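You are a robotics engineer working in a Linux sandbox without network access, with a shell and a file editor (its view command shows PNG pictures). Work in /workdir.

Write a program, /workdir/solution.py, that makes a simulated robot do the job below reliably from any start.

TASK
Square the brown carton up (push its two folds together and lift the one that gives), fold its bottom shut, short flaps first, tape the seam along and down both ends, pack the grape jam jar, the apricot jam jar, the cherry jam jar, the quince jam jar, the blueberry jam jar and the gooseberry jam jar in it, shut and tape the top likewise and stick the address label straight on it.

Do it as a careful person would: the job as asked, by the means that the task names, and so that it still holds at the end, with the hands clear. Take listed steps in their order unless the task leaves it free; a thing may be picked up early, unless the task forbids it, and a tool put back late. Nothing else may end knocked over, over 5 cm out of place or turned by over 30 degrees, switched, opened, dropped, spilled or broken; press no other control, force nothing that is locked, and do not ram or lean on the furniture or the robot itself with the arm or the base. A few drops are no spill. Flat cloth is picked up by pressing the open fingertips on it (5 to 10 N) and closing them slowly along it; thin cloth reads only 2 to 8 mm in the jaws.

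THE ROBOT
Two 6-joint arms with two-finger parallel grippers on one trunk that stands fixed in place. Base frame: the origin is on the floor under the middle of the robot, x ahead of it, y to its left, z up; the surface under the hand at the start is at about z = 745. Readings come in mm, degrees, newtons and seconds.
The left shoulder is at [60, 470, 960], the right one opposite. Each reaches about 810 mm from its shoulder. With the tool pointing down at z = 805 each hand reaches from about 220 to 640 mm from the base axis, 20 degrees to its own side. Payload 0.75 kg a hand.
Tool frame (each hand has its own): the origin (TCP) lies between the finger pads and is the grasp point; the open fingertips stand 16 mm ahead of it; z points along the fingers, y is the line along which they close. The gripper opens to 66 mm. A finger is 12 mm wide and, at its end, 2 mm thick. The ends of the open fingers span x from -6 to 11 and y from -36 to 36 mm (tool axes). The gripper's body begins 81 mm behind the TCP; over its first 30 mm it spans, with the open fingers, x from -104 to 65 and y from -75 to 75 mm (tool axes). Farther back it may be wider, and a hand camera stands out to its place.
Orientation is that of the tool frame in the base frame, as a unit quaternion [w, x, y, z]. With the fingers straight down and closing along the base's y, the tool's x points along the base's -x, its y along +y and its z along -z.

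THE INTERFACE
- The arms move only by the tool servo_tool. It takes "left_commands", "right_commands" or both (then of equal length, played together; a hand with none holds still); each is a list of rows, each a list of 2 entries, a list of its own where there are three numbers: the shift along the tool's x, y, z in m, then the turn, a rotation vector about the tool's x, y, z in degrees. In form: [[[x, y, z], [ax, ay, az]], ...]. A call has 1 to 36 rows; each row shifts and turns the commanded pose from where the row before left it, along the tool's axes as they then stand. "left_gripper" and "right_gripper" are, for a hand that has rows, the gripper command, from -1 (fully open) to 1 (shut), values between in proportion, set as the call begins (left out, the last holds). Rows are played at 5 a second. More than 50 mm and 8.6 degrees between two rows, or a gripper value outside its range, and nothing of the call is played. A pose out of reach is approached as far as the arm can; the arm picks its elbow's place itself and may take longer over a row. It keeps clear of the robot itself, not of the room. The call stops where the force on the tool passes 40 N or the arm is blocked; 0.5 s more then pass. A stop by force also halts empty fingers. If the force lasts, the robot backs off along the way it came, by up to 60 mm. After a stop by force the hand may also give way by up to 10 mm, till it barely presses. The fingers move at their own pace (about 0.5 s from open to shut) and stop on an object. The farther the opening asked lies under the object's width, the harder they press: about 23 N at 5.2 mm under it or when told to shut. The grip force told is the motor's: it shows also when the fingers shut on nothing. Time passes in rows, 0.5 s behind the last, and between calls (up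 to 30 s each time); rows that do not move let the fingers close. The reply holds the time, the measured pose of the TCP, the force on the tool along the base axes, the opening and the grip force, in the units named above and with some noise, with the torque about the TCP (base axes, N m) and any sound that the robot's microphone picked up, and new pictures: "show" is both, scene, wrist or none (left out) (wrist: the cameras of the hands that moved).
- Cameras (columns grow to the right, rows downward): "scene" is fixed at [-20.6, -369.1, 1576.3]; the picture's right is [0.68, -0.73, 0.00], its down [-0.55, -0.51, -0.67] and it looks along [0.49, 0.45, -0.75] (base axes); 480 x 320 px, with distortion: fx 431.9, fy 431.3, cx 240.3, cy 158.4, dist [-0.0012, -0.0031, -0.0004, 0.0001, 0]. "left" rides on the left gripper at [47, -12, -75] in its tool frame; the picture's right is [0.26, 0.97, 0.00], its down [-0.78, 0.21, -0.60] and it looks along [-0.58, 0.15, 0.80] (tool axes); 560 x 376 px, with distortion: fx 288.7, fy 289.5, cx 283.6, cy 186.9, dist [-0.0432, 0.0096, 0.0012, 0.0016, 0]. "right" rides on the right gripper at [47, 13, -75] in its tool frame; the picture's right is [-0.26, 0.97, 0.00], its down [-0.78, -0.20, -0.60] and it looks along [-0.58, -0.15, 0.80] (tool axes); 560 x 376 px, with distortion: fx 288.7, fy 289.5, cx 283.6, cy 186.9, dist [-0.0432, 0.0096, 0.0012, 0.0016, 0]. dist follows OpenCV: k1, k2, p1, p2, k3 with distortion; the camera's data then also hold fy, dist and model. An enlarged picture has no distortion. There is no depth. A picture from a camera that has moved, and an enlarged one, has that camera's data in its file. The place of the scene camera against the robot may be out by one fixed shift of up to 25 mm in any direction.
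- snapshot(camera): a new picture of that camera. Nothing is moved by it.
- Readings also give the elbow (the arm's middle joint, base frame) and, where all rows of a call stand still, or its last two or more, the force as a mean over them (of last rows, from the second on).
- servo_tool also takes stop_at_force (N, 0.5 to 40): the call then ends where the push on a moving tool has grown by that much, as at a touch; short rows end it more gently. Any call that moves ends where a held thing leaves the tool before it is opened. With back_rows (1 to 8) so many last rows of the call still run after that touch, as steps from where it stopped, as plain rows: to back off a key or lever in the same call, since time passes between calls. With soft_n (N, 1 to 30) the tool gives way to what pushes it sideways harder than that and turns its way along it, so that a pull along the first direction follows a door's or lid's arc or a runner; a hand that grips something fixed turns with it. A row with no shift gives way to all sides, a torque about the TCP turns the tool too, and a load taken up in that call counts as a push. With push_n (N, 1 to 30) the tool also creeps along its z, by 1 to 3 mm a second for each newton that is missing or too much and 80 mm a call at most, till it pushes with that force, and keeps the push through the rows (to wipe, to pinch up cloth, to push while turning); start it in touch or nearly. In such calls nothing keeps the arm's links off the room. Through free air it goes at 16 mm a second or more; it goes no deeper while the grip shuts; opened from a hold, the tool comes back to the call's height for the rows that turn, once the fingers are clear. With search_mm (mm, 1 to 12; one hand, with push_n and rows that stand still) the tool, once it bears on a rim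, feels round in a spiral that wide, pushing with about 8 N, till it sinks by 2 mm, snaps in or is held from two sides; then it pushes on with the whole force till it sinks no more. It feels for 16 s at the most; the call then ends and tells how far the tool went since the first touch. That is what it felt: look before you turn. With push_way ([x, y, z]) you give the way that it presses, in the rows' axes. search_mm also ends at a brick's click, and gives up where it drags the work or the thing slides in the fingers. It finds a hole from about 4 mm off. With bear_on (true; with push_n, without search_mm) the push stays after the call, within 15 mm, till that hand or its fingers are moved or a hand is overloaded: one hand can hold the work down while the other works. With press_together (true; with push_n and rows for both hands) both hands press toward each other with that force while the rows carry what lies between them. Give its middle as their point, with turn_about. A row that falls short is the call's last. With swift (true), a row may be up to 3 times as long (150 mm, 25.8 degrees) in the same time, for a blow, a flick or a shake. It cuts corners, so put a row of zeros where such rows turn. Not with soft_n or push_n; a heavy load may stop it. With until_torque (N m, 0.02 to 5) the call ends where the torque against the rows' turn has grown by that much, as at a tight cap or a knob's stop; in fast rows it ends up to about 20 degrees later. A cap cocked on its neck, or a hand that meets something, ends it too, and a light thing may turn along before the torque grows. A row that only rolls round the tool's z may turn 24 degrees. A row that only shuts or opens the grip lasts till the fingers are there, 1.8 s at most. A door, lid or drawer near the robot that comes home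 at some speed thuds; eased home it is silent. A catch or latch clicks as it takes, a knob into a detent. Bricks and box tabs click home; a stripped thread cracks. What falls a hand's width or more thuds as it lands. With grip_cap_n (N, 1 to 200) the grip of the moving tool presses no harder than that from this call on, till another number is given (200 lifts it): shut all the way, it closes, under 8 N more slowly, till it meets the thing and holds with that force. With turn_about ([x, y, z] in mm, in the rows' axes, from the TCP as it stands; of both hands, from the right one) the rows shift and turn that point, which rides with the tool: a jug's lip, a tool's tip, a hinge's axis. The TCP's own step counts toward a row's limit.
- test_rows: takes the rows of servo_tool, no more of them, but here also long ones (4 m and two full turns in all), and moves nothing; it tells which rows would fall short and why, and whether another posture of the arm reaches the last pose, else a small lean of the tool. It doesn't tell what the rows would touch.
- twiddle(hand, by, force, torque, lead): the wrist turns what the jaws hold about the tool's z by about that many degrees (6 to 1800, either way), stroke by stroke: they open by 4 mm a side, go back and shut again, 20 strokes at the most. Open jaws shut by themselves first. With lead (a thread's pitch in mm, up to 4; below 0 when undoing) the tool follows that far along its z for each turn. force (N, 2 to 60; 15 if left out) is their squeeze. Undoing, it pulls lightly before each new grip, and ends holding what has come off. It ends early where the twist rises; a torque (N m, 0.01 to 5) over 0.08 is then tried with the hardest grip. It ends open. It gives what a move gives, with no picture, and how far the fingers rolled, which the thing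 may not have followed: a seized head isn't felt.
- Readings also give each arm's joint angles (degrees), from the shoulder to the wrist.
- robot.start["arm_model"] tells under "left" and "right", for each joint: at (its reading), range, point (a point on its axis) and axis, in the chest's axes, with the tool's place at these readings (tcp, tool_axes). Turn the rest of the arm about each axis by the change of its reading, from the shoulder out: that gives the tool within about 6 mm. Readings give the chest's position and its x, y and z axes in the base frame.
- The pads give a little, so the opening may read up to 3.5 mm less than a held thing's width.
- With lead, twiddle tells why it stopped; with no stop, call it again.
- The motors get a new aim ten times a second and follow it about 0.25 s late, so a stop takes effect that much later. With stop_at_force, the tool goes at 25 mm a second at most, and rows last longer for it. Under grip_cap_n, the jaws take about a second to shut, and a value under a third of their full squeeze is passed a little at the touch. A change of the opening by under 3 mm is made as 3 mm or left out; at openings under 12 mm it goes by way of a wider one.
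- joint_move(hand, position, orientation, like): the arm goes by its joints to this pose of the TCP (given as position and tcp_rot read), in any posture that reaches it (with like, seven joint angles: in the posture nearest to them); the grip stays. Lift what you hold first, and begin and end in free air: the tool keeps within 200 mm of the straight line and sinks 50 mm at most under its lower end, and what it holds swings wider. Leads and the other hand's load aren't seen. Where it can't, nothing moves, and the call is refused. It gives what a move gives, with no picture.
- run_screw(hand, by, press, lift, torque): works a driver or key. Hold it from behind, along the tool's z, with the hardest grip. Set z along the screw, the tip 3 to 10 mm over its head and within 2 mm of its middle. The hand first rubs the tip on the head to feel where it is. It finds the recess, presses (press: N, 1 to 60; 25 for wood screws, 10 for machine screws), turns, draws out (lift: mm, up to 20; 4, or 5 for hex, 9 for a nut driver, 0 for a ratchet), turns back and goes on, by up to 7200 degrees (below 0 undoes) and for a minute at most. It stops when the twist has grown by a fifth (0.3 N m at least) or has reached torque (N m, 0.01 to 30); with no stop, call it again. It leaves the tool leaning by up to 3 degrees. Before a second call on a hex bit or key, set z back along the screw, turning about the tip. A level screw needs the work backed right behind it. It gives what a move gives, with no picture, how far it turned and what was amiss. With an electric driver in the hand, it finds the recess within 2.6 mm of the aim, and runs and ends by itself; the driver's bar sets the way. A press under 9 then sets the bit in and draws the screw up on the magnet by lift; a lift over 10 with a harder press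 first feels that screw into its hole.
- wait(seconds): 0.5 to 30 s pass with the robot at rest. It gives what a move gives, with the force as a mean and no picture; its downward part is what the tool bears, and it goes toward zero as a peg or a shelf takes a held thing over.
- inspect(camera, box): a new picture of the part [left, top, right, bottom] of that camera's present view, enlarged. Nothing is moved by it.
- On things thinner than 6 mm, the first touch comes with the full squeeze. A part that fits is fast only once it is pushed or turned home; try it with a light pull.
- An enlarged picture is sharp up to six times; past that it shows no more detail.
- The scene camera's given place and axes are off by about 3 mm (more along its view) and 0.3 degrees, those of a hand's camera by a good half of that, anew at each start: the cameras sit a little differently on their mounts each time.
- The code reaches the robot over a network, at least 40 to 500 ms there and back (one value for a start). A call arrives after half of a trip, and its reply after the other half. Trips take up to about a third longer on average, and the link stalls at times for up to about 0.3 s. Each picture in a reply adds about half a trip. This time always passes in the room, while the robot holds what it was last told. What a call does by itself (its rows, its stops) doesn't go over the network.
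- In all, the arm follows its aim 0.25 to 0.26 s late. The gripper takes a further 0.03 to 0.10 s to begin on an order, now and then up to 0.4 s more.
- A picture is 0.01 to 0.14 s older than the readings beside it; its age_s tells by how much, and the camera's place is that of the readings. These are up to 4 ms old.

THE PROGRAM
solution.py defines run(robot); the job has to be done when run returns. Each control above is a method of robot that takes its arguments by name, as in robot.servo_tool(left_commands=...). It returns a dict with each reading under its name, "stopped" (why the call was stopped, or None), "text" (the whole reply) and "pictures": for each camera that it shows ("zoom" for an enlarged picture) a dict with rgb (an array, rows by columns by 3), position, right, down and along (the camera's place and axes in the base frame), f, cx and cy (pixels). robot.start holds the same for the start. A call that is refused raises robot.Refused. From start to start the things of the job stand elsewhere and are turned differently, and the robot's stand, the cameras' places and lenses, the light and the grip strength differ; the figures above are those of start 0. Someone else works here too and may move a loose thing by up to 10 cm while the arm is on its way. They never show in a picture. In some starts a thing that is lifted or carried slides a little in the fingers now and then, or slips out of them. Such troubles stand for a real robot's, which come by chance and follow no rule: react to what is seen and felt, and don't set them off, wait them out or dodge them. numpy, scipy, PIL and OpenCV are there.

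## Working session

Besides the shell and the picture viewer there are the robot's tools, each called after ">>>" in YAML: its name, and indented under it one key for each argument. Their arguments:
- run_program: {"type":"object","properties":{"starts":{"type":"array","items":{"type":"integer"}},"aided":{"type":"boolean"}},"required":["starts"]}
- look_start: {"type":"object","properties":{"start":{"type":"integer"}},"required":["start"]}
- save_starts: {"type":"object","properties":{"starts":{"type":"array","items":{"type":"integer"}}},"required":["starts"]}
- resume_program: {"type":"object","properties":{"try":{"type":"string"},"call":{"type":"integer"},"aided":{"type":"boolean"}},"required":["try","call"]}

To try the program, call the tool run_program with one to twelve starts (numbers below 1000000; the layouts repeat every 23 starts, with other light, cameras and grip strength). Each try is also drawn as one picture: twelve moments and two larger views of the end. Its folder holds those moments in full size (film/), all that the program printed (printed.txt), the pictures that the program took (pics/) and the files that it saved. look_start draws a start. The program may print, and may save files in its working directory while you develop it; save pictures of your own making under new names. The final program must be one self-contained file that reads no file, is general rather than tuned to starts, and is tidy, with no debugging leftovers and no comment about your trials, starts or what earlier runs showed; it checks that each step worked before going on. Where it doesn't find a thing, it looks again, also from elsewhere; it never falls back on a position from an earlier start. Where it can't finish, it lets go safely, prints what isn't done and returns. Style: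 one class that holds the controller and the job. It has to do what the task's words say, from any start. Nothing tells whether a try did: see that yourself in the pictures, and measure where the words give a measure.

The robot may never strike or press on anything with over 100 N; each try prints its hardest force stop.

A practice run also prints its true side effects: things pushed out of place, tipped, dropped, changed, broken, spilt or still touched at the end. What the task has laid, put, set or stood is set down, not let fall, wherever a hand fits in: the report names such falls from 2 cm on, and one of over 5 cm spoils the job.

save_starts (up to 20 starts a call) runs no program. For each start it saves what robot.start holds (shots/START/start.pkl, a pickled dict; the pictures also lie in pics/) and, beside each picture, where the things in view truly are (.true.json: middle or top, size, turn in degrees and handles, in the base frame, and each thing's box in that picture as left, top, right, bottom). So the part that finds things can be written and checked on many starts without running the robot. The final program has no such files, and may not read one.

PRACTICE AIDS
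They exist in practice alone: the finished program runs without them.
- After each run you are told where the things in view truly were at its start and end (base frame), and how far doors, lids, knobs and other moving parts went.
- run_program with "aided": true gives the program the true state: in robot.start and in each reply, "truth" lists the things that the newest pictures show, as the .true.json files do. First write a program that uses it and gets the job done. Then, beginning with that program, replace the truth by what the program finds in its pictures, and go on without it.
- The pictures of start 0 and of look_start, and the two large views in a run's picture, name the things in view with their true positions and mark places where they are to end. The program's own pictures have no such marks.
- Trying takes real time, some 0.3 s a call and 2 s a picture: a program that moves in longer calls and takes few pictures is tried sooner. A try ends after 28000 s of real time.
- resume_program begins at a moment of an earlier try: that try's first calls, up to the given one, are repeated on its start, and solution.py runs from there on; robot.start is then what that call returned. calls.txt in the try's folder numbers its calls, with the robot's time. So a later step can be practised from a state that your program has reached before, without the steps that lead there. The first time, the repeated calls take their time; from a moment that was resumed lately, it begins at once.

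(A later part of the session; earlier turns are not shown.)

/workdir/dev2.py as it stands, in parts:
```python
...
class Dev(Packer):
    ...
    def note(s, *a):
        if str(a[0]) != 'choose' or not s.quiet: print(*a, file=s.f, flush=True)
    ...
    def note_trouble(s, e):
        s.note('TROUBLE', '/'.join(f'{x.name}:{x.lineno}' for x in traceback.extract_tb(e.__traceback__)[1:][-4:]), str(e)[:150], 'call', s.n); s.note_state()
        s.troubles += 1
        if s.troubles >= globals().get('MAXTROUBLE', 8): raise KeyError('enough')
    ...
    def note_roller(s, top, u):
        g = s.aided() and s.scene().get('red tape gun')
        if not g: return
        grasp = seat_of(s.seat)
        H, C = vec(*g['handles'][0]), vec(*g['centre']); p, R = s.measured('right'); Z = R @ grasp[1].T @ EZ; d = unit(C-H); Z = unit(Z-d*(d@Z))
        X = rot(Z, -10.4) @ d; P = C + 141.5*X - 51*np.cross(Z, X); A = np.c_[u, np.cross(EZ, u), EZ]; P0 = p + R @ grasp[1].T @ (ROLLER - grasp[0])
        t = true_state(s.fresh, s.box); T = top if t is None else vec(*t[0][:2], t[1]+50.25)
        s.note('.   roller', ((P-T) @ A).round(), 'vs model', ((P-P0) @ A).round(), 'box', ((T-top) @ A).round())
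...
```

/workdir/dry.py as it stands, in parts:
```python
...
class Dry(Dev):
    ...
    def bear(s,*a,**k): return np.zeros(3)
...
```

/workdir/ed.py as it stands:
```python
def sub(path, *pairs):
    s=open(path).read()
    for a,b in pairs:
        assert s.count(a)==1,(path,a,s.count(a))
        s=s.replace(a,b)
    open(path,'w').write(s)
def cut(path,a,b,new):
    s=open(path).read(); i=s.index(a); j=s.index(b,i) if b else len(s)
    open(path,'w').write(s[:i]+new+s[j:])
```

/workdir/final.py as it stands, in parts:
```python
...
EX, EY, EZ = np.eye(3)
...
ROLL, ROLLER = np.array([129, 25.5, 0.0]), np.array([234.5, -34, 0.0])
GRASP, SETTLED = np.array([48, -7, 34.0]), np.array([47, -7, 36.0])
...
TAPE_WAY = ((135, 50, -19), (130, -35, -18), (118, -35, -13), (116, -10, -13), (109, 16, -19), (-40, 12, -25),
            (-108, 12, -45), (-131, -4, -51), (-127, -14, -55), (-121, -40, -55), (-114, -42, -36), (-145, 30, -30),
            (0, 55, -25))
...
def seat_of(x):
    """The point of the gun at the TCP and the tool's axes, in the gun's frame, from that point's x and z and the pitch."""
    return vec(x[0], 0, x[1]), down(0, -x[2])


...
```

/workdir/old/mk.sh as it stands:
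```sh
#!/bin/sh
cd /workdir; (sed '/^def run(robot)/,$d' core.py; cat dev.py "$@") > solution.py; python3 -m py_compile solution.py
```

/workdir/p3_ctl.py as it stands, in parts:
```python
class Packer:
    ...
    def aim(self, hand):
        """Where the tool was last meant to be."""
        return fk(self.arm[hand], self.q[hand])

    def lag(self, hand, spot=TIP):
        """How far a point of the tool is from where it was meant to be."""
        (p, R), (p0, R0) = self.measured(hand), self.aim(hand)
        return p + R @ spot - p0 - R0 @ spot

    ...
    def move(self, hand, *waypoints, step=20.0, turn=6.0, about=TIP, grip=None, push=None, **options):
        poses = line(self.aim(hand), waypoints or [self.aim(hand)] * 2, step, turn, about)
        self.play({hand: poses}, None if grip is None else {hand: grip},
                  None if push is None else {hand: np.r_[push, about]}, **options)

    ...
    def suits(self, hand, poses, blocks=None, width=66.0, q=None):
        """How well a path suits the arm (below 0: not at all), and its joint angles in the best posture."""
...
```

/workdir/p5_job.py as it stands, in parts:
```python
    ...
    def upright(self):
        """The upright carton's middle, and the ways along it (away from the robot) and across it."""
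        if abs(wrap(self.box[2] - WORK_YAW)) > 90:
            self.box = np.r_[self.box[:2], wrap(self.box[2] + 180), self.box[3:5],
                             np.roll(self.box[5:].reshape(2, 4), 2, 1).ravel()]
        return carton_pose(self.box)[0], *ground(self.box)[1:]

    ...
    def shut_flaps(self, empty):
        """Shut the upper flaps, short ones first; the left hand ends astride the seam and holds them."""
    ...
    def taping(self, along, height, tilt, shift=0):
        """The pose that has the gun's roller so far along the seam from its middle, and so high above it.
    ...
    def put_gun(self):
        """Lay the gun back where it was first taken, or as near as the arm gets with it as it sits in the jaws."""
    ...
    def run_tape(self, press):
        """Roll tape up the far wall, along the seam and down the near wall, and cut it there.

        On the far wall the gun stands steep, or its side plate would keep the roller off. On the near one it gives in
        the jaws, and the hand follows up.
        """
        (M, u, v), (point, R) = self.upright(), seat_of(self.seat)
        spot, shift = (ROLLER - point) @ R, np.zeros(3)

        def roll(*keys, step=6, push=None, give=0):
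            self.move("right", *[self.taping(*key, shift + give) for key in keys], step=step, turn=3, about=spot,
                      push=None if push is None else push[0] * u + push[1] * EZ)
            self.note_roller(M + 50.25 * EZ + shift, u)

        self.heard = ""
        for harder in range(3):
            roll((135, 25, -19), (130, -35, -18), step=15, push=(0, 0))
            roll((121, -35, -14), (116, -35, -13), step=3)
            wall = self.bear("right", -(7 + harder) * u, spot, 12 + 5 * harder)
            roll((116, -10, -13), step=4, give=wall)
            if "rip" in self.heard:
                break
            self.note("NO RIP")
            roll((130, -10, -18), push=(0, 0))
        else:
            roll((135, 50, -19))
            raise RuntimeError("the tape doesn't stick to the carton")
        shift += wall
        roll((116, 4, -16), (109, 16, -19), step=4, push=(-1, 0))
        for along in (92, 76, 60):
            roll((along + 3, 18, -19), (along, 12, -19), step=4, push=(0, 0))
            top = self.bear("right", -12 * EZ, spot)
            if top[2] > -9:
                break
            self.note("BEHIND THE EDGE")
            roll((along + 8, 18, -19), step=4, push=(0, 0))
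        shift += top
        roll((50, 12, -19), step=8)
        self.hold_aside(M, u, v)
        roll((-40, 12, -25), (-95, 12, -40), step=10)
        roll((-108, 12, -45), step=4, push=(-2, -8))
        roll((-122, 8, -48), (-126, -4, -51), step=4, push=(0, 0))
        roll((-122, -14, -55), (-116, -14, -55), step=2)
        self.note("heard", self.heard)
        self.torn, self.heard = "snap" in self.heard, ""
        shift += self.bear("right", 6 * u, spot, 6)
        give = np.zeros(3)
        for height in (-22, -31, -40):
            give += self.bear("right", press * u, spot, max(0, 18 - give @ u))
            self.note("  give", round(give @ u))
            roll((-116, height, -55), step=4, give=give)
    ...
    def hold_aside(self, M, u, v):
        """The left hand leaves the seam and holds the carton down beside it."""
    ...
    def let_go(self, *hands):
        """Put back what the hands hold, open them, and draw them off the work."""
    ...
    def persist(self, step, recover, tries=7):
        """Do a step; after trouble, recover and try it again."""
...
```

```bash
cd /workdir && cat > /tmp/grip.py <<'EOF'
import glob,re,sys
rows=[]
for d in sorted(glob.glob('runs/*_start*'), key=lambda s:(int(s.split('/')[1].split('_')[0]),s)):
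    n=int(d.split('/')[1].split('_')[0])
    if n<int(sys.argv[1]): continue
    try: L=open(d+'/log.txt').read().split('\n')
    except: continue
    stage=''
    for i,l in enumerate(L):
        if l.startswith('== '): stage=l[3:5]
        if l.startswith('heard ') or "doesn't stick" in l:
            h=l[6:].replace(', ','').replace('rip','r').replace('snap','S') if l[0]=='h' else 'NOSTICK'
            t=next((x for x in L[i:i+75] if x.startswith('  tape ')),'')
            j=max(k for k in range(i) if L[k].startswith('SWERVE'))
            seg=L[j:i]; b=''; g=[]
            for x in seg:
                if 'hold_aside' in x: break
                if ' bear:' in x: b+='R' if 'rip' in x else '.'; g+=re.findall(r' g(\d+)',x)
                elif 'run_tape' in x and b: b+='r' if 'rip' in x else '_'
            t=[round(float(x),1) for x in re.findall(r'\d\.\d+',re.sub('np.float64','',t))]
            rows.append((int(g[0]),d[5:].replace('_start',':'),stage,L[j][7:].replace(' ',''),b,sum('NO RIP' in x for x in seg),h,t if min(t or [0])<1 else 'ok'))
for r in sorted(rows,key=lambda r:r[0]):
    if r[0]<=int(sys.argv[2]) or r[-1]!='ok' or r[5]: print(*r)
import collections; print(sorted(collections.Counter(r[0] for r in rows).items()))
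EOF
python3 /tmp/grip.py 126 24
```

```text
Traceback (most recent call last):
  File "/tmp/grip.py", line 21, in <module>
    rows.append((int(g[0]),d[5:].replace('_start',':'),stage,L[j][7:].replace(' ',''),b,sum('NO RIP' in x for x in seg),h,t if min(t or [0])<1 else 'ok'))
                     ~^^^
IndexError: list index out of range
```

```bash
cd /workdir && sed -i 's/rows.append((int(g\[0\])/g and rows.append((int(g[0])/' /tmp/grip.py && python3 /tmp/grip.py 126 24
```

```text
21 159:269 2  (-15,0)2 ...____...____...r__..r 2 rrrrrr [1.0, 1.0, 0.6]
21 159:269 2  (-15,0)1 ...____...r__.r 1 rrrr [1.0, 1.0, 0.6]
21 159:269 2  (-15,0)0 ...____...____...___ 3 NOSTICK [1.0, 1.0, 0.6]
21 159:269 2  (-15,0)-2 ...____..____..r__.r 2 Srrrrrr []
32 158:312 2  (-13,-5)0 R..___._ 0 rSrrrS [0.0, 1.0, 0.6]
32 158:312 2  (-15,-5)4 R...r__._ 0 rrSrrrrS [0.0, 1.0, 1.0]
33 158:321 2  (-13,-4)3 R...r__._ 0 rrSrrrS [0.0, 1.0, 1.0]
[(21, 4), (27, 2), (32, 5), (33, 3)]
```

```bash
cd /workdir && sed -i 's/g and rows.append((int(g\[0\])/rows.append((int(g[0]) if g else 99/' /tmp/grip.py && python3 /tmp/grip.py 126 24; grep -E "TROUBLE|SWERVE|heard|RIP|  tape |seat" runs/136_start269/log.txt | cut -c1-120;  grep -n "HEARD\|bear:\|run_tape" runs/136_start269/log.txt | sed -n '1,9p' | cut -c1-130; grep -h "g[0-9]" runs/159_start2{80,81,85}/log.txt | grep -m3 bear: | cut -c1-100
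```

```text
21 159:269 2  (-15,0)2 ...____...____...r__..r 2 rrrrrr [1.0, 1.0, 0.6]
21 159:269 2  (-15,0)1 ...____...r__.r 1 rrrr [1.0, 1.0, 0.6]
21 159:269 2  (-15,0)0 ...____...____...___ 3 NOSTICK [1.0, 1.0, 0.6]
21 159:269 2  (-15,0)-2 ...____..____..r__.r 2 Srrrrrr []
32 158:312 2  (-13,-5)0 R..___._ 0 rSrrrS [0.0, 1.0, 0.6]
32 158:312 2  (-15,-5)4 R...r__._ 0 rrSrrrrS [0.0, 1.0, 1.0]
33 158:321 2  (-13,-4)3 R...r__._ 0 rrSrrrS [0.0, 1.0, 1.0]
99 126:200 2  (-13,-4)0 R...r__._ 0 rrSrrrrS [0.4, 1.0, 1.0]
99 126:206 10 (-13,0)4 R..r__R.r 0 rrrrrrrrrSrS [1.0, 0.6, 1.0]
99 129:237 2  (-13,-2)1 ..____..____..___ 3 NOSTICK []
99 129:239 10 (-13,0)11 ...rr_Rr 0 rrrrrrrrrrrS [1.0, 1.0, 0.6]
99 129:248 10 (-13,1)6 .R.rrr..r 0 rrrrrrrrS [1.0, 0.0, 1.0]
99 136:269 2  (-15,-5)2 R..___..._ 0 rS [0.5, 0.0, 0.6]
99 136:273 2  (-13,-2)1 ...____..____..___ 3 NOSTICK []
99 140:280 2  (-13,-3)0 R...r__.._ 0 rrSrrrS [0.0, 1.0, 1.0]
99 140:285 2  (-13,-6)3 R...___._ 0 rS [0.2, 0.0, 0.4]
99 140:291 2  (-13,-3)4 ..____..____..___ 3 NOSTICK []
[(21, 4), (27, 2), (32, 5), (33, 3), (99, 94)]
SWERVE (-15, -5) 1
  seat [46.9 -6.9 36.2] 0.42 
SWERVE (-15, -5) 1
  seat [47.5 -7.  36.8] 0.42 
SWERVE (-15, -5) 2
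heard ripsnap
  seat [46.9 -6.7 47. ] 0.19 
  seat [ 47.  -11.1  40.8] 0.35 
  tape 0.5217391304347826 [np.float64(0.0), np.float64(0.6)]
TROUBLE shut_flaps:1921/crease_short_flaps:1851/roll_flap:1838/pinch:1681 the jaws missed the flap call 352
TROUBLE shut_flaps:1921/crease_short_flaps:1851/roll_flap:1838/pinch:1681 the jaws missed the flap call 391
TROUBLE close_end:2160/shut_flaps:1921/crease_short_flaps:1863/go:1276 the right arm finds no free way call 443
TROUBLE close_end:2160/shut_flaps:1921/crease_short_flaps:1863/go:1276 the right arm finds no free way call 478
TROUBLE draw_off:2478/move:1103/play:1099/check:1068 stopped in row 9 (left hand): the force on the tool passed its limi
TROUBLE let_go:2489/draw_off:2478/move:1103/play:1079 the right hand can't reach its place call 483
TROUBLE draw_off:2478/move:1103/play:1099/check:1068 stopped in row 4 (left hand): the force on the tool passed its limi
260:.258 p run_tape:2080 |r [419 -26 1068] e[0.2 0.2 1.5] F[4 3 -2] w22
261:.259 p run_tape:2081 |r [419 -22 1067] e[0.6 -3 -0.2] F[-2 -5 -7] w22
262:.260 p bear:1138 |r [411 -15 1068] e[-7.5 4 0.6] F[0 -8 -7] w22 HEARD rip
263:.261 p bear:1143 |r [403 -10 1068] e[-7.5 5.4 0.7] F[4 1 -3] w23
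264:.262 p bear:1143 |r [402 -9 1069] e[-5.6 4.5 1.2] F[8 2 -1] w23
265:.263 p run_tape:2083 |r [400 -8 1091] e[-7.8 5.2 -2.1] F[6 2 -4] w23
266:.264 p run_tape:2092 |r [384 -8 1117] e[-2.1 2.7 -0.6] F[5 7 -1] w23
267:.265 p run_tape:2093 |r [371 -1 1114] e[0.3 1.3 0.7] F[-1 0 -6] w23
268:.266 p bear:1138 |r [375 -6 1110] e[4 -2.9 -3.9] F[0 -2 -1] w23
.345 p bear:1147 |r [402 -22 1069] e[-5.3 4.3 0.9] F[9 5 -2] w22 g27
.346 p bear:1152 |r [397 -18 1068] e[-5.4 4.7 0.1] F[5 1 -6] w22 g27 HEARD rip
.347 p bear:1152 |r [394 -16 1068] e[-3.6 3.5 0.3] F[7 3 -4] w22 g27
```

```bash
cd /workdir && sed -n '155,200p' dev2.py | cut -c1-240; cat mk.sh; grep MARK runs/159_start269/log.txt runs/159_start312/log.txt | head -12
```

```text
    def steps(s):
        steps = list(enumerate(super().steps()))
        if 'RESUME' in globals():
            first = RESUME[1]
            if isinstance(first, str): first = 2 if first == 'shut1' else 10; steps[first] = (first, ('tape', lambda e=first == 2, once=[1]: (once and once.pop() and s.tape_end(e), s.close_end(e))))
            steps = steps[first:]
        def wrapped(k, name, step):
            if s.stage != name: s.stage = name; s.note('==', k, name); s.mark(k)
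            if k >= globals().get('UNTIL', 99): raise KeyError('until')
            step()
        return [(name, partial(wrapped, k, name, step)) for k, (name, step) in steps]
def run(robot):
    b = Dev(robot)
    try: globals().get('TEST', Dev.work)(b); b.note('END t%.0f calls %d real %.0f cpu %.0f' % (b.last['t'], b.n, time.time()-b.t0, time.process_time()))
    except Exception as e: b.note('EXC', '/'.join(f'{x.name}:{x.lineno}' for x in traceback.extract_tb(e.__traceback__)[2:]), repr(e)); print('EXC', b.stage, repr(e))
    pickle.dump(b.DATA, open('data.pkl', 'wb'))
    return b
#!/bin/sh
# mk.sh ["RESUME=(..)"] : dev build
cd /workdir; (cat p1_geo.py p2_img.py p2b_fit.py p3_ctl.py p4_vis.py p5_job.py dev2.py; for a in "$@"; do echo "$a"; done) > solution.py; python3 -m py_compile solution.py
runs/159_start269/log.txt:MARK 0 call 0 t0 cpu0 mb98
runs/159_start269/log.txt:MARK 1 call 49 t65 cpu30 mb247
runs/159_start269/log.txt:MARK 2 call 186 t346 cpu50 mb247
runs/159_start269/log.txt:MARK shut1 call 284 t525 cpu62 mb247
runs/159_start269/log.txt:MARK shut1 call 422 t765 cpu69 mb247
runs/159_start269/log.txt:MARK shut1 call 547 t984 cpu76 mb247
runs/159_start269/log.txt:MARK shut1 call 653 t1165 cpu84 mb247
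runs/159_start269/log.txt:MARK 3 call 778 t1377 cpu90 mb247
runs/159_start312/log.txt:MARK 0 call 0 t0 cpu0 mb98
runs/159_start312/log.txt:MARK 1 call 49 t65 cpu33 mb247
runs/159_start312/log.txt:MARK 2 call 208 t385 cpu56 mb248
runs/159_start312/log.txt:MARK shut1 call 305 t562 cpu68 mb248
```

```bash
cd /workdir && cat > /tmp/test.py <<'EOF'
def TEST(b):
    b.shut_flaps(True)
    holding = b.aim('left'); b.plan_taping = lambda: None
    for b.steepest, b.swerve, stop in ((-13,-2,1), (-14,-1,1), (-15,-2,1), (-13,-2,0), (-13,-4,1), (-15,0,1)):
        b.seat = SETTLED
        b.note('CONFIG', b.steepest, b.swerve, stop, round(b.suits('right', [b.taping(*k) for k in TAPE_WAY], [])[0]))
        try:
            b.persist(b.take_gun, partial(b.let_go, 'right'))
            b.move('left', holding, step=4, push=-25*EZ)
            (M, u, v), (point, R) = b.upright(), seat_of(b.seat)
            spot, shift = (ROLLER - point) @ R, np.zeros(3)
            def roll(*keys, step=6, push=None, give=0, note=1):
                b.move("right", *[b.taping(*key, shift + give) for key in keys], step=step, turn=3, about=spot, push=None if push is None else push[0] * u + push[1] * EZ)
                if note: b.note_roller(M + 50.25 * EZ + shift, u)
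            b.heard = ''
            roll((135, 25, -19), (130, -35, -18), step=15, push=(0, 0), note=0)
            roll((121, -35, -14), (116, -35, -13), step=3)
            b.move('right', push=-7*u, about=spot); b.note_roller(M + 50.25 * EZ, u)
            total = 0
            for _ in range(5):
                further = min(4, -b.lag('right', spot) @ u, 12 - total)
                if further < 1.5 or stop and 'rip' in b.heard: break
                b.shift('right', -further*u, step=2); total += further
            shift += -total*u; b.note('ADV', total, b.heard)
            roll((116, -10, -13), step=4)
            roll((116, 4, -16), (109, 16, -19), step=4, push=(-1, 0))
            roll((95, 18, -19), (92, 12, -19), step=4, push=(0, 0), note=0)
            shift += b.bear("right", -12 * EZ, spot)
            roll((50, 12, -19), step=8)
            b.note('heard', b.heard)
            roll((50, 60, -19), (135, 70, -19), step=15, push=(0, 0), note=0)
            b.put_gun()
        except RuntimeError as e:
            b.note_trouble(e); b.let_go('right')
EOF
./mk.sh "MAXTROUBLE=6" "RESUME=('159_start269',2)" "$(cat /tmp/test.py)"
```

```text
(no output)
```

>>> resume_program:
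  try: "159_start269"
  call: 186
  aided: true

```text
start 269: the program ran to its end; ended at 1126 s after 418 calls; force stops 0; side effects: jam carton back bottom is still touched; jam carton front bottom is still touched; picture: runs/160_start269/film.png
truly, at the start (base frame, mm): brown carton middle [371.0, -28.0, 747.0], turned 1.0 degrees; grape jam jar middle [471.0, 362.0, 783.0], turned 116.0 degrees; brown carton inside top [371.0, -70.0, 818.0], turned 1.0 degrees; apricot jam jar middle [443.0, 448.0, 783.0], turned 94.0 degrees; cherry jam jar middle [387.0, 335.0, 783.0], turned 128.0 degrees; quince jam jar middle [359.0, 420.0, 783.0], turned 103.0 degrees; blueberry jam jar middle [303.0, 308.0, 783.0], turned 108.0 degrees; gooseberry jam jar middle [275.0, 393.0, 783.0], turned 120.0 degrees; address label middle [451.0, -249.0, 820.0], turned -68.0 degrees; brown carton left top flap middle [340.0, 52.0, 753.0], turned to 0.0 degrees (shut 90.0, open 0.0); brown carton left wall middle [340.0, -28.0, 753.0], turned to 2.0 degrees (shut 90.0, open 0.0); brown carton front top flap middle [370.0, 56.0, 747.0], turned to 0.0 degrees (shut 90.0, open 0.0); brown carton left bottom flap middle [341.0, -108.0, 753.0], turned to 0.0 degrees (shut 90.0, open 0.0); brown carton front bottom flap middle [372.0, -112.0, 747.0], turned to 0.0 degrees (shut 90.0, open 0.0); jam jar board middle [373.0, 378.0, 750.0], turned 108.0 degrees; brown carton back top flap middle [509.0, 58.0, 756.0], turned to 0.0 degrees (shut 90.0, open 0.0)
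truly, at the end (base frame, mm): grape jam jar middle [471.0, 362.0, 783.0], turned 116.0 degrees; brown carton inside top [299.0, 20.0, 906.0], turned -36.0 degrees; apricot jam jar middle [443.0, 448.0, 783.0], turned 94.0 degrees; cherry jam jar middle [387.0, 335.0, 783.0], turned 128.0 degrees; quince jam jar middle [359.0, 420.0, 783.0], turned 103.0 degrees; blueberry jam jar middle [303.0, 308.0, 783.0], turned 108.0 degrees; gooseberry jam jar middle [275.0, 393.0, 783.0], turned 120.0 degrees; address label middle [451.0, -249.0, 820.0], turned -68.0 degrees; brown carton back bottom flap middle [315.0, 53.0, 912.0], turned to 90.2 degrees (shut 90.0, open 0.0); brown carton front bottom flap middle [277.0, -9.0, 912.0], turned to 90.2 degrees (shut 90.0, open 0.0); brown carton left bottom flap middle [244.0, 62.0, 908.0], turned to 89.8 degrees (shut 90.0, open 0.0); brown carton right bottom flap middle [349.0, -18.0, 908.0], turned to 89.8 degrees (shut 90.0, open 0.0); brown carton back wall middle [336.0, 82.0, 864.0], turned to 87.6 degrees (shut 90.0, open 0.0); brown carton left wall middle [214.0, 82.0, 864.0], turned to 92.4 degrees (shut 90.0, open 0.0); red tape gun middle [424.0, -426.0, 774.0], turned 18.0 degrees; brown carton right wall middle [378.0, -38.0, 864.0], turned to 92.4 degrees (shut 90.0, open 0.0)
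truly, parts that move: brown carton left top flap turns from 90 (shut) to 0 (open) degrees: 0 at the start, -1.2 to 0 on the way, -1.1 at the end; brown carton left wall turns from 90 (shut) to 0 (open) degrees: 2 at the start, 2 to 135 on the way, 92.4 at the end; brown carton front top flap turns from 90 (shut) to 0 (open) degrees: 0 at the start, 0 to 2.7 on the way, 0.1 at the end; brown carton left bottom flap turns from 90 (shut) to 0 (open) degrees: 0 at the start, -0.9 to 99.2 on the way, 89.8 at the end; brown carton front bottom flap turns from 90 (shut) to 0 (open) degrees: 0 at the start, -5.4 to 90.3 on the way, 90.2 at the end; brown carton back top flap turns from 90 (shut) to 0 (open) degrees: 0 at the start, 0 to 1.6 on the way, 0.1 at the end; brown carton back wall turns from 90 (shut) to 0 (open) degrees: 178 at the start, 45 to 178 on the way, 87.6 at the end; brown carton back bottom flap turns from 90 (shut) to 0 (open) degrees: 0 at the start, -12.3 to 90.3 on the way, 90.2 at the end
Trouble: stopped in row 7 (right hand): the held thing left the tool; the commanded pose is now the measured one
```

```bash
cd /workdir; grep -E "CONFIG|ADV|heard|roller|TROUBLE|seat|BOX" runs/160_start269/log.txt | sed -n '/CONFIG/,$p' | cut -c1-110; grep BOX runs/160_start269/log.txt | tail -1;  grep -B14 -A3 TROUBLE runs/160_start269/log.txt | cut -c1-150
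```

```text
CONFIG -13 -2 1 1
  seat [47.4 -7.8 36.1] 0.42 true [49. -4. -7.] 36.2
  seat [47.5 -7.1 37. ] 0.36 true [49.  5. -5.] 36.5
.   roller [117.  -4. -36.] vs model [-4.  0. -1.] box [-6.  2.  0.]
.   roller [116.   1. -35.] vs model [ 4.  1. -0.] box [-6.  2.  0.]
ADV 12 
.   roller [115.  11. -14.] vs model [18. 12. -1.] box [6. 2. 0.]
.   roller [108.  19.  15.] vs model [10. 19. -1.] box [6. 2. 0.]
.   roller [71. 13. 11.] vs model [25. 16.  4.] box [6. 1. 0.]
heard rip
  seat [ 47.  -10.3  39.7] 0.39 true [45.  8. -6.] 41.3
  seat [47.  -5.2 41.3] 0.41 true [45. -1. -9.] 40.3
CONFIG -14 -1 1 2
  seat [47.9 -8.2 35.5] 0.37 true [48. -4. -7.] 36.2
  seat [47.6 -8.2 36.2] 0.39 true [49.  5. -5.] 36.5
.   roller [118.  -1. -39.] vs model [-4.  4. -1.] box [-6.  1.  0.]
.   roller [116.   0. -39.] vs model [ 3.  3. -1.] box [-6.  1.  0.]
ADV 12 
.   roller [115.   9. -13.] vs model [15. 11. -1.] box [6. 1. 0.]
.   roller [108.  18.  15.] vs model [ 8. 19. -1.] box [6. 1. 0.]
.   roller [73. 13. 11.] vs model [24. 16.  2.] box [ 6. -0.  0.]
heard rip
  seat [46.9 -7.1 42.1] 0.41 true [44.  7. -6.] 40.4
  seat [46.9 -9.5 40.1] 0.50 true [44. -1. -9.] 40.6
CONFIG -15 -2 1 11
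  seat [48.  -9.1 35.2] 0.37 true [49. -3. -8.] 35.8
  seat [47.6 -8.7 35.9] 0.45 true [49.  5. -6.] 36.0
.   roller [119.   1. -37.] vs model [-3.  4. -1.] box [-6. -0.  0.]
.   roller [116.   5. -35.] vs model [ 3.  4. -0.] box [-6. -0.  0.]
ADV 12 
.   roller [116.  14. -13.] vs model [19. 14. -0.] box [ 6. -0.  0.]
.   roller [112.  20.  17.] vs model [12. 19.  0.] box [ 6. -0.  0.]
.   roller [72. 16. 11.] vs model [25. 18.  3.] box [ 6. -1.  0.]
heard rip
  seat [47.1 -9.4 40.6] 0.48 true [45.  8. -7.] 41.3
  seat [47.  -7.1 37. ] 0.29 true [45. -0. -9.] 40.6
CONFIG -13 -2 0 1
TROUBLE take_gun:2042/move:1112/play:1108/check:1077 stopped in row 7 (right hand): the held thing left the to
  seat [46.8 -8.4 36.8] 0.38 true [47. -4. -8.] 36.1
  seat [47.4 -8.5 36.1] 0.38 true [49.  5. -5.] 36.3
.   roller [118.   1. -37.] vs model [-4.  3. -0.] box [-6.  0.  0.]
.   roller [118.   3. -37.] vs model [ 4.  3. -1.] box [-7.  0.  0.]
ADV 12 
.   roller [114.  13. -15.] vs model [17. 14. -1.] box [5. 0. 0.]
.   roller [109.  21.  15.] vs model [11. 21. -0.] box [5. 0. 0.]
.   roller [73. 18. 12.] vs model [25. 20.  4.] box [ 6. -0.  0.]
heard rip
  seat [ 47.  -11.3  40.5] 0.44 true [45.  8. -7.] 41.8
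  seat [47.  -7.2 41. ] 0.59 true [ 44.  -1. -10.] 41.3
CONFIG -13 -4 1 1
  seat [47.  -9.  35.5] 0.39 true [48. -3. -8.] 35.8
  seat [47.5 -8.9 35.8] 0.40 true [49.  4. -6.] 35.4
.   roller [119.   1. -36.] vs model [-4.  3.  1.] box [-6. -0.  0.]
.   roller [117.   7. -36.] vs model [4. 5. 0.] box [-6. -0.  0.]
ADV 12 
.   roller [115.  22. -14.] vs model [20. 21. -1.] box [ 6. -0.  0.]
.   roller [112.  28.  15.] vs model [14. 28.  1.] box [ 6. -0.  0.]
.   roller [115.  22. -12.] vs model [25. 30.  3.] box [-17.  -2.  12.]
heard 
  seat [46.9 -4.6 63.8] 0.47 true [45.  9. -8.] 47.1
TROUBLE go:1280/glide:1162/play:1108/check:1077 the right hand fell short call 538
  seat [47.  -9.2 43.7] 0.64 true [ 43.   0. -10.] 50.1
CONFIG -15 0 1 3
  seat [47.3 -7.9 36. ] 0.39 true [46. -4. -6.] 36.1
  seat [48.  -2.3 40.1] 0.47 true [51.  5.  1.] 40.3
.   roller [140.   2. -36.] vs model [-5.  3.  1.] box [-29.  -2.   0.]
.   roller [116.   6. -35.] vs model [-4.  4.  2.] box [-29.  -2.   0.]
ADV 12 
.   roller [115.   6. -12.] vs model [-2.  3.  1.] box [-17.  -2.   0.]
.   roller [120.   8.  18.] vs model [-2.  4.  1.] box [-17.  -2.   0.]
.   roller [117.  -2.  -9.] vs model [24.  7.  6.] box [-17.  -2.  12.]
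heard rip
  seat [46.7 -4.4 41.5] 0.27 true [48.  6.  1.] 42.2
  seat [47.1 -3.4 41.8] 0.34 true [45. -3. -2.] 41.3
  BOX 323 8 y-34.1 r0 k93.0 [90 90 90 90|0 1 2 -1] 0.84/172 err 4 -5 0 -0 0 -0 0 -0 0
.428 p draw_off:2515 |r [329 -446 831] e[-1.8 2.1 -1.7] F[0 1 0] w56 g0
CONFIG -13 -2 0 1
.429 s look:1370 |r [338 -448 1149] e[-2 1.8 0.1] F[-8 0 -6] w56 g0
.430 s look:1370 |r [343 -448 1003] e[2.3 1.1 4.6] F[1 1 4] w56 g0
.431 p look:1372 |r [342 -448 1002] e[1.5 1.1 3.2] F[2 1 3] w66 g0
  SEE find tape gun 322 -455 3 0.89/50 err 5 -8 -1
.433 s take_gun:2030 |r [333 -456 896] e[2.3 -1.8 0.7] F[7 -2 -1] w66 g0
.434 s take_gun:2030 |r [334 -455 829] e[3.4 -1 3.7] F[2 -1 4] w66 g0
.435 p take_gun:2031 |r [351 -454 797] e[0.7 -0.9 0.8] F[1 -2 1] w56 g0
.see take_gun tape gun 322 -456 3 0.79/53 err 1 -6 0
.437 p take_gun:2034 |r [369 -452 767] e[-0.3 0.1 -0.1] F[0 0 -3] w56 g0
.438 p take_gun:2035 |r [369 -452 767] e[-0.3 -0.6 0 ] F[2 -1 1] w22 g21
.439 p take_gun:2041 |r [368 -453 796] e[-1.5 -0.6 -1.5] F[0 -2 -6] w22 g22
.440 p take_gun:2042 |r [372 -453 849] e[3.1 -1.5 -3 ] F[-2 -2 2] w0 g16 STOP stopped in row 7 (right hand): the held thing left the tool; the command
TROUBLE take_gun:2042/move:1112/play:1108/check:1077 stopped in row 7 (right hand): the held thing left the tool; the commanded pose is now the measur
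MOVED red tape gun [413.0, -427.0, 774.0] [405.0, -442.0, 774.0] 3.0 3.0 call 441
  state 318 12 y-34.3 r0 k92.5 [90 90 90 90|0 1 2 -1] z119 p0
.442 p let_go:2525 |r [372 -453 850] e[0.5 0 0.5] F[0 -2 -7] w25 g0
--
.   roller [112.  28.  15.] vs model [14. 28.  1.] box [ 6. -0.  0.]
.526 p TEST:2773 |r [373 -12 1114] e[0.4 0.1 0.6] F[3 3 -2] w22 g21
.527 p bear:1147 |r [374 -14 1110] e[1.5 -2.2 -3.5] F[2 2 3] w22 g21
.528 p bear:1152 |r [377 -18 1104] e[4.2 -6.3 -6.8] F[-1 -7 -3] w23 g21
.529 p bear:1152 |r [380 -18 1093] e[7.3 -6.8 -12 ] F[3 -2 0] w23 g21
.530 p bear:1152 |r [381 -19 1090] e[8.6 -7.4 -12.5] F[5 3 1] w23 g21
.531 p TEST:2775 |r [353 0 1086] e[15.2 -12.9 -16 ] F[3 -7 -5] w23 g21
.   roller [115.  22. -12.] vs model [25. 30.  3.] box [-17.  -2.  12.]
heard 
.533 p TEST:2777 |r [408 -37 1159] e[-0.1 -0.9 -1 ] F[0 -1 -6] w22 g21
  seat [46.9 -4.6 63.8] 0.47 true [45.  9. -8.] 47.1
.536 p glide:1162 |r [413 -474 947] e[-1.9 1.2 1.8] F[7 2 -9] w22 g21
.537 p glide:1162 |r [373 -453 928] e[-0.6 2 3.5] F[-1 3 0] w22 g21
.538 p glide:1162 |r [377 -453 869] e[3.3 1.4 14.5] F[1 -1 5] w22 g21 TEXT 1186.0] right hand out of reach, approached as far as the arm can: row 17 (
TROUBLE go:1280/glide:1162/play:1108/check:1077 the right hand fell short call 538
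  state 298 23 y-35.0 r-0 k92.5 [90 90 90 90|0 1 2 -1] z119 p-0
.540 p let_go:2522 |r [380 -454 892] e[3.8 -0.6 8.9] F[1 0 -5] w22 g21
  seat [47.  -9.2 43.7] 0.64 true [ 43.   0. -10.] 50.1
```

```bash
cd /workdir && python3 - <<'EOF'
from ed import sub, cut
s=open('p5_job.py').read()
a=s.index('        self.heard = ""\n        for harder in range(3):'); b=s.index('        roll((116, 4, -16), (109, 16, -19), step=4, push=(-1, 0))')
s=s[:a]+'''        roll((135, 25, -19), (130, -35, -18), step=15, push=(0, 0))
        self.heard = ""
        roll((121, -35, -14), (116, -35, -13), step=3)
        roll((116, -35, -13), push=(-7, 0))
        for _ in range(7):
            stuck = "rip" in self.heard
            shift -= 5 * (u + (0.5 - 0.2 * self.swerve) * v)
            roll((116, -35, -13), step=3)
            if stuck or self.lag("right", spot) @ u > 3:
                break
        self.note("ADVANCE", round(-shift @ u), self.heard)
        roll((116, -10, -13), step=4)
        if "rip" not in self.heard:
            roll((130, -10, -18), (135, 50, -19), push=(0, 0), give=-shift)
            raise RuntimeError("the tape doesn't stick to the carton")
        aside = shift @ v * v
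'''+s[b:]
open('p5_job.py','w').write(s)
sub('p5_job.py',
('''        On the far wall the gun stands steep, or its side plate would keep the roller off. On the near one it gives in
        the jaws, and the hand follows up.
''','''        On the far wall the gun stands steep, or its side plate would keep the roller off. Pressed on a wall, it gives
        in the jaws and wanders aside; the hand makes up for both, until the tape is heard to come off the roll.
'''),
('''        self.hold_aside(M, u, v)
''','''        self.hold_aside(M, u, v)
        shift -= aside / 2
'''),
('''        roll((-122, 8, -48), (-126, -4, -51), step=4, push=(0, 0))
''','''        shift -= aside / 2
        roll((-122, 8, -48), (-126, -4, -51), step=4, push=(0, 0))
'''))
EOF
sed -n '/def run_tape/,/def hold_aside/p' p5_job.py | head -52; grep -n "^def line" -A16 p1_geo.py; ./mk.sh "MAXTROUBLE=4" "RESUME=('159_start269',2)" "UNTIL=3"
```

```text
    def run_tape(self, press):
        """Roll tape up the far wall, along the seam and down the near wall, and cut it there.

        On the far wall the gun stands steep, or its side plate would keep the roller off. Pressed on a wall, it gives
        in the jaws and wanders aside; the hand makes up for both, until the tape is heard to come off the roll.
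        """
        (M, u, v), (point, R) = self.upright(), seat_of(self.seat)
        spot, shift = (ROLLER - point) @ R, np.zeros(3)

        def roll(*keys, step=6, push=None, give=0):
            self.move("right", *[self.taping(*key, shift + give) for key in keys], step=step, turn=3, about=spot,
                      push=None if push is None else push[0] * u + push[1] * EZ)
            self.note_roller(M + 50.25 * EZ + shift, u)

        roll((135, 25, -19), (130, -35, -18), step=15, push=(0, 0))
        self.heard = ""
        roll((121, -35, -14), (116, -35, -13), step=3)
        roll((116, -35, -13), push=(-7, 0))
        for _ in range(7):
            stuck = "rip" in self.heard
            shift -= 5 * (u + (0.5 - 0.2 * self.swerve) * v)
            roll((116, -35, -13), step=3)
            if stuck or self.lag("right", spot) @ u > 3:
                break
        self.note("ADVANCE", round(-shift @ u), self.heard)
        roll((116, -10, -13), step=4)
        if "rip" not in self.heard:
            roll((130, -10, -18), (135, 50, -19), push=(0, 0), give=-shift)
            raise RuntimeError("the tape doesn't stick to the carton")
        aside = shift @ v * v
        roll((116, 4, -16), (109, 16, -19), step=4, push=(-1, 0))
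        for along in (92, 76, 60):
            roll((along + 3, 18, -19), (along, 12, -19), step=4, push=(0, 0))
            top = self.bear("right", -12 * EZ, spot)
            if top[2] > -9:
                break
            self.note("BEHIND THE EDGE")
            roll((along + 8, 18, -19), step=4, push=(0, 0))
        shift += top
        roll((50, 12, -19), step=8)
        self.hold_aside(M, u, v)
        shift -= aside / 2
        roll((-40, 12, -25), (-95, 12, -40), step=10)
        roll((-108, 12, -45), step=4, push=(-2, -8))
        shift -= aside / 2
        roll((-122, 8, -48), (-126, -4, -51), step=4, push=(0, 0))
        roll((-122, -14, -55), (-116, -14, -55), step=2)
        self.note("heard", self.heard)
        self.torn, self.heard = "snap" in self.heard, ""
        shift += self.bear("right", 6 * u, spot, 6)
        give = np.zeros(3)
        for height in (-22, -31, -40):
164:def line(start, waypoints, step=30.0, turn=6.0, about=TIP):
165-    """Poses along straight legs, on which the tool point `about` moves evenly."""
166-    (p0, R0), poses = start, []
167-    for p, R in waypoints:
168-        v, a, b = rotvec(R0.T @ R), p0 + R0 @ about, p + R @ about
169-        n = int(np.ceil(max(1, np.linalg.norm(p - p0) / step, np.linalg.norm(v) / turn)))
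170-        for t in np.arange(1, n + 1) / n:
171-            Rt = R0 @ rot(v, t)
172-            poses.append((a + (b - a) * t - Rt @ about, Rt))
173-        p0, R0 = p, R
174-    return poses
175-
176-
177-def best(options, score, enough=10.0):
178-    """The first option that scores enough, else the best one, with its score."""
179-    top = None, -9999.0
180-    for option in options:
```

>>> resume_program:
  try: "159_start269"
  call: 186
  aided: true

```text
start 269: the program ran to its end; ended at 724 s after 212 calls; force stops 0; side effects: none; picture: runs/161_start269/film.png
truly, at the start (base frame, mm): brown carton middle [371.0, -28.0, 747.0], turned 1.0 degrees; grape jam jar middle [471.0, 362.0, 783.0], turned 116.0 degrees; brown carton inside top [371.0, -70.0, 818.0], turned 1.0 degrees; apricot jam jar middle [443.0, 448.0, 783.0], turned 94.0 degrees; cherry jam jar middle [387.0, 335.0, 783.0], turned 128.0 degrees; quince jam jar middle [359.0, 420.0, 783.0], turned 103.0 degrees; blueberry jam jar middle [303.0, 308.0, 783.0], turned 108.0 degrees; gooseberry jam jar middle [275.0, 393.0, 783.0], turned 120.0 degrees; address label middle [451.0, -249.0, 820.0], turned -68.0 degrees; brown carton left top flap middle [340.0, 52.0, 753.0], turned to 0.0 degrees (shut 90.0, open 0.0); brown carton left wall middle [340.0, -28.0, 753.0], turned to 2.0 degrees (shut 90.0, open 0.0); brown carton front top flap middle [370.0, 56.0, 747.0], turned to 0.0 degrees (shut 90.0, open 0.0); brown carton left bottom flap middle [341.0, -108.0, 753.0], turned to 0.0 degrees (shut 90.0, open 0.0); brown carton front bottom flap middle [372.0, -112.0, 747.0], turned to 0.0 degrees (shut 90.0, open 0.0); jam jar board middle [373.0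, 378.0, 750.0], turned 108.0 degrees; brown carton back top flap middle [509.0, 58.0, 756.0], turned to 0.0 degrees (shut 90.0, open 0.0)
truly, at the end (base frame, mm): brown carton middle [278.0, -47.0, 864.0], turned -34.0 degrees; grape jam jar middle [471.0, 362.0, 783.0], turned 116.0 degrees; brown carton inside top [318.0, 12.0, 906.0], turned -34.0 degrees; apricot jam jar middle [443.0, 448.0, 783.0], turned 94.0 degrees; cherry jam jar middle [387.0, 335.0, 783.0], turned 128.0 degrees; quince jam jar middle [359.0, 420.0, 783.0], turned 103.0 degrees; blueberry jam jar middle [303.0, 308.0, 783.0], turned 108.0 degrees; gooseberry jam jar middle [275.0, 393.0, 783.0], turned 120.0 degrees; address label middle [451.0, -249.0, 820.0], turned -68.0 degrees; brown carton left bottom flap middle [262.0, 52.0, 908.0], turned to 89.9 degrees (shut 90.0, open 0.0); brown carton back bottom flap middle [333.0, 46.0, 912.0], turned to 90.0 degrees (shut 90.0, open 0.0); brown carton front bottom flap middle [298.0, -18.0, 912.0], turned to 90.2 degrees (shut 90.0, open 0.0); brown carton back wall middle [353.0, 76.0, 864.0], turned to 87.5 degrees (shut 90.0, open 0.0); brown carton left wall middle [231.0, 71.0, 864.0], turned to 92.5 degrees (shut 90.0, open 0.0); brown carton right bottom flap middle [370.0, -24.0, 908.0], turned to 89.9 degrees (shut 90.0, open 0.0); brown carton right wall middle [400.0, -42.0, 864.0], turned to 92.5 degrees (shut 90.0, open 0.0)
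truly, parts that move: brown carton left top flap turns from 90 (shut) to 0 (open) degrees: 0 at the start, -1.2 to 0 on the way, -1.1 at the end; brown carton left wall turns from 90 (shut) to 0 (open) degrees: 2 at the start, 2 to 92.6 on the way, 92.5 at the end; brown carton front top flap turns from 90 (shut) to 0 (open) degrees: 0 at the start, 0 to 0 on the way, 0 at the end; brown carton left bottom flap turns from 90 (shut) to 0 (open) degrees: 0 at the start, -0.7 to 98.6 on the way, 89.9 at the end; brown carton front bottom flap turns from 90 (shut) to 0 (open) degrees: 0 at the start, -5.6 to 90.3 on the way, 90.2 at the end; brown carton back top flap turns from 90 (shut) to 0 (open) degrees: 0 at the start, 0 to 1.4 on the way, 1.4 at the end; brown carton back bottom flap turns from 90 (shut) to 0 (open) degrees: -1.5 at the start, -1.5 to 90.3 on the way, 90 at the end; brown carton right bottom flap turns from 90 (shut) to 0 (open) degrees: 0 at the start, 0 to 93.7 on the way, 89.9 at the end
Trouble: stopped in row 8 (right hand): the held thing left the tool; the commanded pose is now the measured one
EXC turning it over KeyError('until')
```

```bash
cd /workdir; sed -n '/MARK shut1/,$p' runs/161_start269/log.txt | grep -vE "^\.[0-9]+ s |conf|\.state" | cut -c1-135 | head -110
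```

```text
MARK shut1 call 284 t526 cpu13 mb139
SWERVE (-15, 0) 3
.see find tape gun 311 -435 -11 0.89/50 err 1 -5 -0
.290 p take_gun:2031 |r [338 -442 797] e[-0.8 -1.2 0.5] F[-1 -2 0] w56 g0
.see take_gun tape gun 311 -436 -11 0.80/56 err 1 -6 -0
.292 p settle:1142 |r [338 -442 797] e[-0.5 -1.2 0.5] F[1 0 -2] w56 g0
.293 p take_gun:2034 |r [359 -443 768] e[0.8 1.5 1.5] F[-1 0 4] w56 g0
.294 p take_gun:2035 |r [359 -444 768] e[0.4 0.8 1.1] F[-4 -1 0] w22 g21
.295 p take_gun:2041 |r [357 -443 797] e[-1.4 1.5 -0.3] F[-1 2 -3] w22 g21
.296 p take_gun:2042 |r [358 -442 853] e[0.7 2.2 1 ] F[0 1 0] w22 g21
  seat [47.6 -6.7 36.7] 0.41 true [50. -4. -6.] 36.9
SWERVE (-15, 0) 3
.299 p glide:1162 |r [388 -432 873] e[-30.1 -386.7 -269.3] F[1 0 5] w0 g16 STOP stopped in row 8 (right hand): the held thing left the 
TROUBLE go:1280/glide:1162/play:1108/check:1077 stopped in row 8 (right hand): the held thing left the tool; the commanded pose is now 
  state 316 12 y-34.4 r0 k92.6 [85 90 82 90|0 2 2 -1] z119 p-0
.301 p let_go:2529 |r [388 -433 873] e[-0.9 -1.2 0.3] F[1 0 -5] w25 g0
.302 p draw_off:2519 |r [343 -423 925] e[0.2 -2 0.7] F[1 -1 -5] w25 g0
.304 p look:1372 |r [332 -439 999] e[-2.1 1.7 0 ] F[-5 2 -1] w66 g0
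.see find tape gun 309 -448 -21 0.87/50 err 1 -5 0
.see find tape gun 309 -448 -21 0.89/100 err 1 -5 -0
.311 p take_gun:2031 |r [336 -458 798] e[0.6 0.4 1.5] F[-1 1 4] w56 g0
.see take_gun tape gun 308 -449 -21 0.80/53 err 0 -6 0
.313 p settle:1142 |r [335 -458 796] e[-0.6 -0.2 -0.1] F[0 0 -2] w56 g0
.314 p take_gun:2034 |r [353 -465 768] e[-1 0.3 0.7] F[0 -1 0] w56 g0
.315 p take_gun:2035 |r [354 -465 769] e[0.9 0 1.8] F[-2 0 4] w22 g21
.316 p take_gun:2041 |r [352 -465 796] e[-2.1 -0.3 -1.5] F[-1 2 -8] w22 g20
.317 p take_gun:2042 |r [354 -465 853] e[1.3 -0.1 1.3] F[1 0 -2] w22 g20
  seat [46.7 -6.8 37. ] 0.45 true [51. -3. -6.] 36.8
SWERVE (-15, 0) 3
.320 p glide:1162 |r [416 -53 1143] e[-0.1 -0.8 -1.8] F[-6 -10 -8] w22 g21
.321 p glide:1162 |r [411 -47 1149] e[-0.7 -0.4 -3.5] F[-2 -3 -6] w22 g21
  seat [47.6 -6.  37.7] 0.42 true [51.  4. -3.] 37.9
SWERVE (-15, 0) 3
.324 p tape_end:2204 |l [299 29 931] e[-0.4 0 0 ] F[-1 2 11] w66 g0
.325 p run_tape:2101 |r [413 -44 1068] e[1.5 0.3 1.4] F[4 5 -1] w22 g21
.   roller [132.   3. -32.] vs model [-5.  3.  1.] box [-6.  1.  0.]
.327 p run_tape:2103 |r [412 -37 1067] e[0.2 -0.6 -1.1] F[1 0 -6] w22 g21
.   roller [117.   1. -35.] vs model [-5.  3.  2.] box [-6.  1.  0.]
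.329 p run_tape:2104 |r [406 -32 1067] e[-5.3 4.3 -0.1] F[3 -4 -6] w22 g21 HEARD rip
.   roller [115.   2. -34.] vs model [1. 2. 2.] box [-6.  1.  0.]
.331 p run_tape:2108 |r [400 -30 1067] e[-6.4 5.6 -0.2] F[5 -1 -5] w23 g21
.   roller [114.   3. -34.] vs model [6. 5. 1.] box [-1.  4.  0.]
ADVANCE 5 rip
.333 p run_tape:2112 |r [398 -30 1089] e[-8.2 6.1 -3.5] F[2 -3 -6] w23 g20
.   roller [115.   6. -13.] vs model [10.  9.  0.] box [-1.  4.  0.]
.335 p run_tape:2117 |r [383 -30 1118] e[-1.7 1.5 0.3] F[2 3 -2] w22 g21
.   roller [111.   9.  16.] vs model [ 4. 12.  0.] box [-1.  4.  0.]
.337 p run_tape:2119 |r [371 -24 1114] e[0.5 -1.4 0.7] F[1 1 -4] w22 g21
.   roller [97.  8. 13.] vs model [ 3. 13.  0.] box [-1.  4.  0.]
.339 p bear:1147 |r [371 -24 1114] e[0.7 -1.6 0.4] F[1 3 5] w22 g21 HEARD rip
.340 p run_tape:2126 |r [339 -2 1113] e[3.8 -3.5 -0.8] F[0 -5 0] w22 g21 HEARD rip
.   roller [60.  7. 12.] vs model [ 2. 12.  0.] box [-1.  4.  0.]
.342 p hold_aside:2159 |l [308 95 997] e[0.6 -0.6 6.2] F[1 -2 0] w66 g0
.345 p hold_aside:2162 |l [344 66 932] e[2 -0.4 1.6] F[6 -4 0] w66 g0
.346 p hold_aside:2163 |l [343 66 932] e[1.8 -0.4 2.1] F[0 0 17] w65 g0
.347 p run_tape:2129 |r [162 118 1087] e[0.8 -2.1 -4.1] F[1 -4 0] w22 g21 HEARD rip, rip, rip, rip
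.   roller [-89.   5.  12.] vs model [ 4. 10.  4.] box [-0.  2.  0.]
.349 p run_tape:2130 |r [130 136 1070] e[-9.2 1 -12.8] F[-1 5 -2] w22 g21
.   roller [-119.   -1.   -0.] vs model [1. 8. 3.] box [-0.  2.  0.]
.351 p run_tape:2132 |r [111 154 1052] e[-0.6 -0.3 -1.8] F[-2 8 -4] w22 g21
.   roller [-126.    6.   -3.] vs model [1. 7. 3.] box [-0.  1.  0.]
.353 p run_tape:2133 |r [111 155 1034] e[-1.5 0 -1.1] F[-1 5 -5] w22 g21
.   roller [-116.    5.  -11.] vs model [1. 7. 4.] box [-0.  1.  0.]
heard ripripriprip, rip, rip, rip
.355 p bear:1147 |r [112 154 1037] e[-0.1 -0.6 1.7] F[-4 0 -5] w22 g21 HEARD rip
.356 p bear:1147 |r [112 155 1032] e[-0.1 0 -3.2] F[-9 21 -2] w22 g20
  give 0
.357 p run_tape:2141 |r [112 154 1026] e[0.4 -0.7 -0.6] F[-6 13 -3] w22 g21 HEARD rip
.   roller [-116.    4.  -20.] vs model [-0.  6.  3.] box [-0.  1.  0.]
.359 p bear:1147 |r [113 154 1026] e[0.6 -0.7 -0.5] F[-6 12 -3] w22 g21
  give 0
.360 p run_tape:2141 |r [113 154 1017] e[0.6 -0.5 -1.3] F[-7 15 -2] w22 g21
.   roller [-115.    2.  -30.] vs model [0. 4. 3.] box [-0.  1.  0.]
.362 p bear:1147 |r [113 154 1017] e[0.7 -0.6 -1.3] F[-8 13 -3] w22 g21
  give 0
.363 p run_tape:2141 |r [113 154 1008] e[1 -0.9 -0.5] F[-2 -2 -6] w22 g21
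.   roller [-117.    1.  -39.] vs model [-1.  3.  2.] box [-0.  1.  0.]
.365 p run_tape:2143 |r [151 125 1046] e[-5.3 0.2 2.9] F[-5 2 -5] w22 g21 HEARD rip, snap
.   roller [-120.    2.  -39.] vs model [-2.  3.  0.] box [-0.  1.  0.]
.367 p run_tape:2147 |r [146 131 1045] e[-0.6 -0.3 -1.5] F[-3 7 -4] w22 g21
.   roller [-127.   -0.  -39.] vs model [-1.  1.  0.] box [-0.  1.  0.]
.369 p run_tape:2148 |r [148 129 1122] e[-1.8 -0.4 -0.6] F[-1 8 -2] w22 g21
.   roller [-144.    1.   28.] vs model [-3.  4. -1.] box [-0.  1.  0.]
then ripriprip, snap
.371 p run_tape:2150 |l [343 67 989] e[1.9 0.2 -0.3] F[4 -2 0] w66 g0
.372 p run_tape:2151 |r [408 -45 1152] e[0.7 -0.9 0.1] F[1 2 -5] w22 g21
.   roller [135.   4.  49.] vs model [-2.  7. -1.] box [-2.  3.  0.]
  seat [47.  -9.  40.2] 0.33 true [48.  6. -5.] 38.9
.376 p glide:1162 |r [367 -443 855] e[-0.5 -0.4 -0.6] F[1 3 0] w22 g22
.377 p glide:1162 |r [356 -446 848] e[-2.1 -1.5 -2.4] F[0 0 -14] w22 g21
  seat [47.1 -7.  41.2] 0.45 true [48. -2. -7.] 39.0
.380 p put_gun:2078 |r [356 -444 791] e[-1.4 0.4 -1.1] F[-3 0 -8] w22 g21
.381 p put_gun:2079 |r [359 -444 770] e[1.4 0.5 2.9] F[-1 0 2] w22 g21
.382 p put_gun:2083 |r [357 -443 768] e[0 1.2 1.3] F[-3 0 7] w22 g21
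.383 p put_gun:2084 |r [357 -444 768] e[0.1 0.2 1 ] F[-2 0 -1] w56 g0
.384 p draw_off:2519 |r [323 -437 832] e[1.8 -0.1 1.7] F[2 1 2] w56 g0
.389 p park:1298 |r [287 -297 1131] e[-0.9 -1.5 -0.5] F[-3 -3 -4] w66 g0
  BOX 319 9 y-34.3 r0 k92.9 [90 90 90 90|0 2 2 -1] 0.81/382 err 3 -5 -0 -0 0 -0 0 0 0
  tape 1.0 [np.float64(1.0), np.float64(1.0)]
== 3 turning it over
MARK 3 call 398 t724 cpu18 mb139
EXC persist:2543/wrapped:2740 KeyError('until')
```

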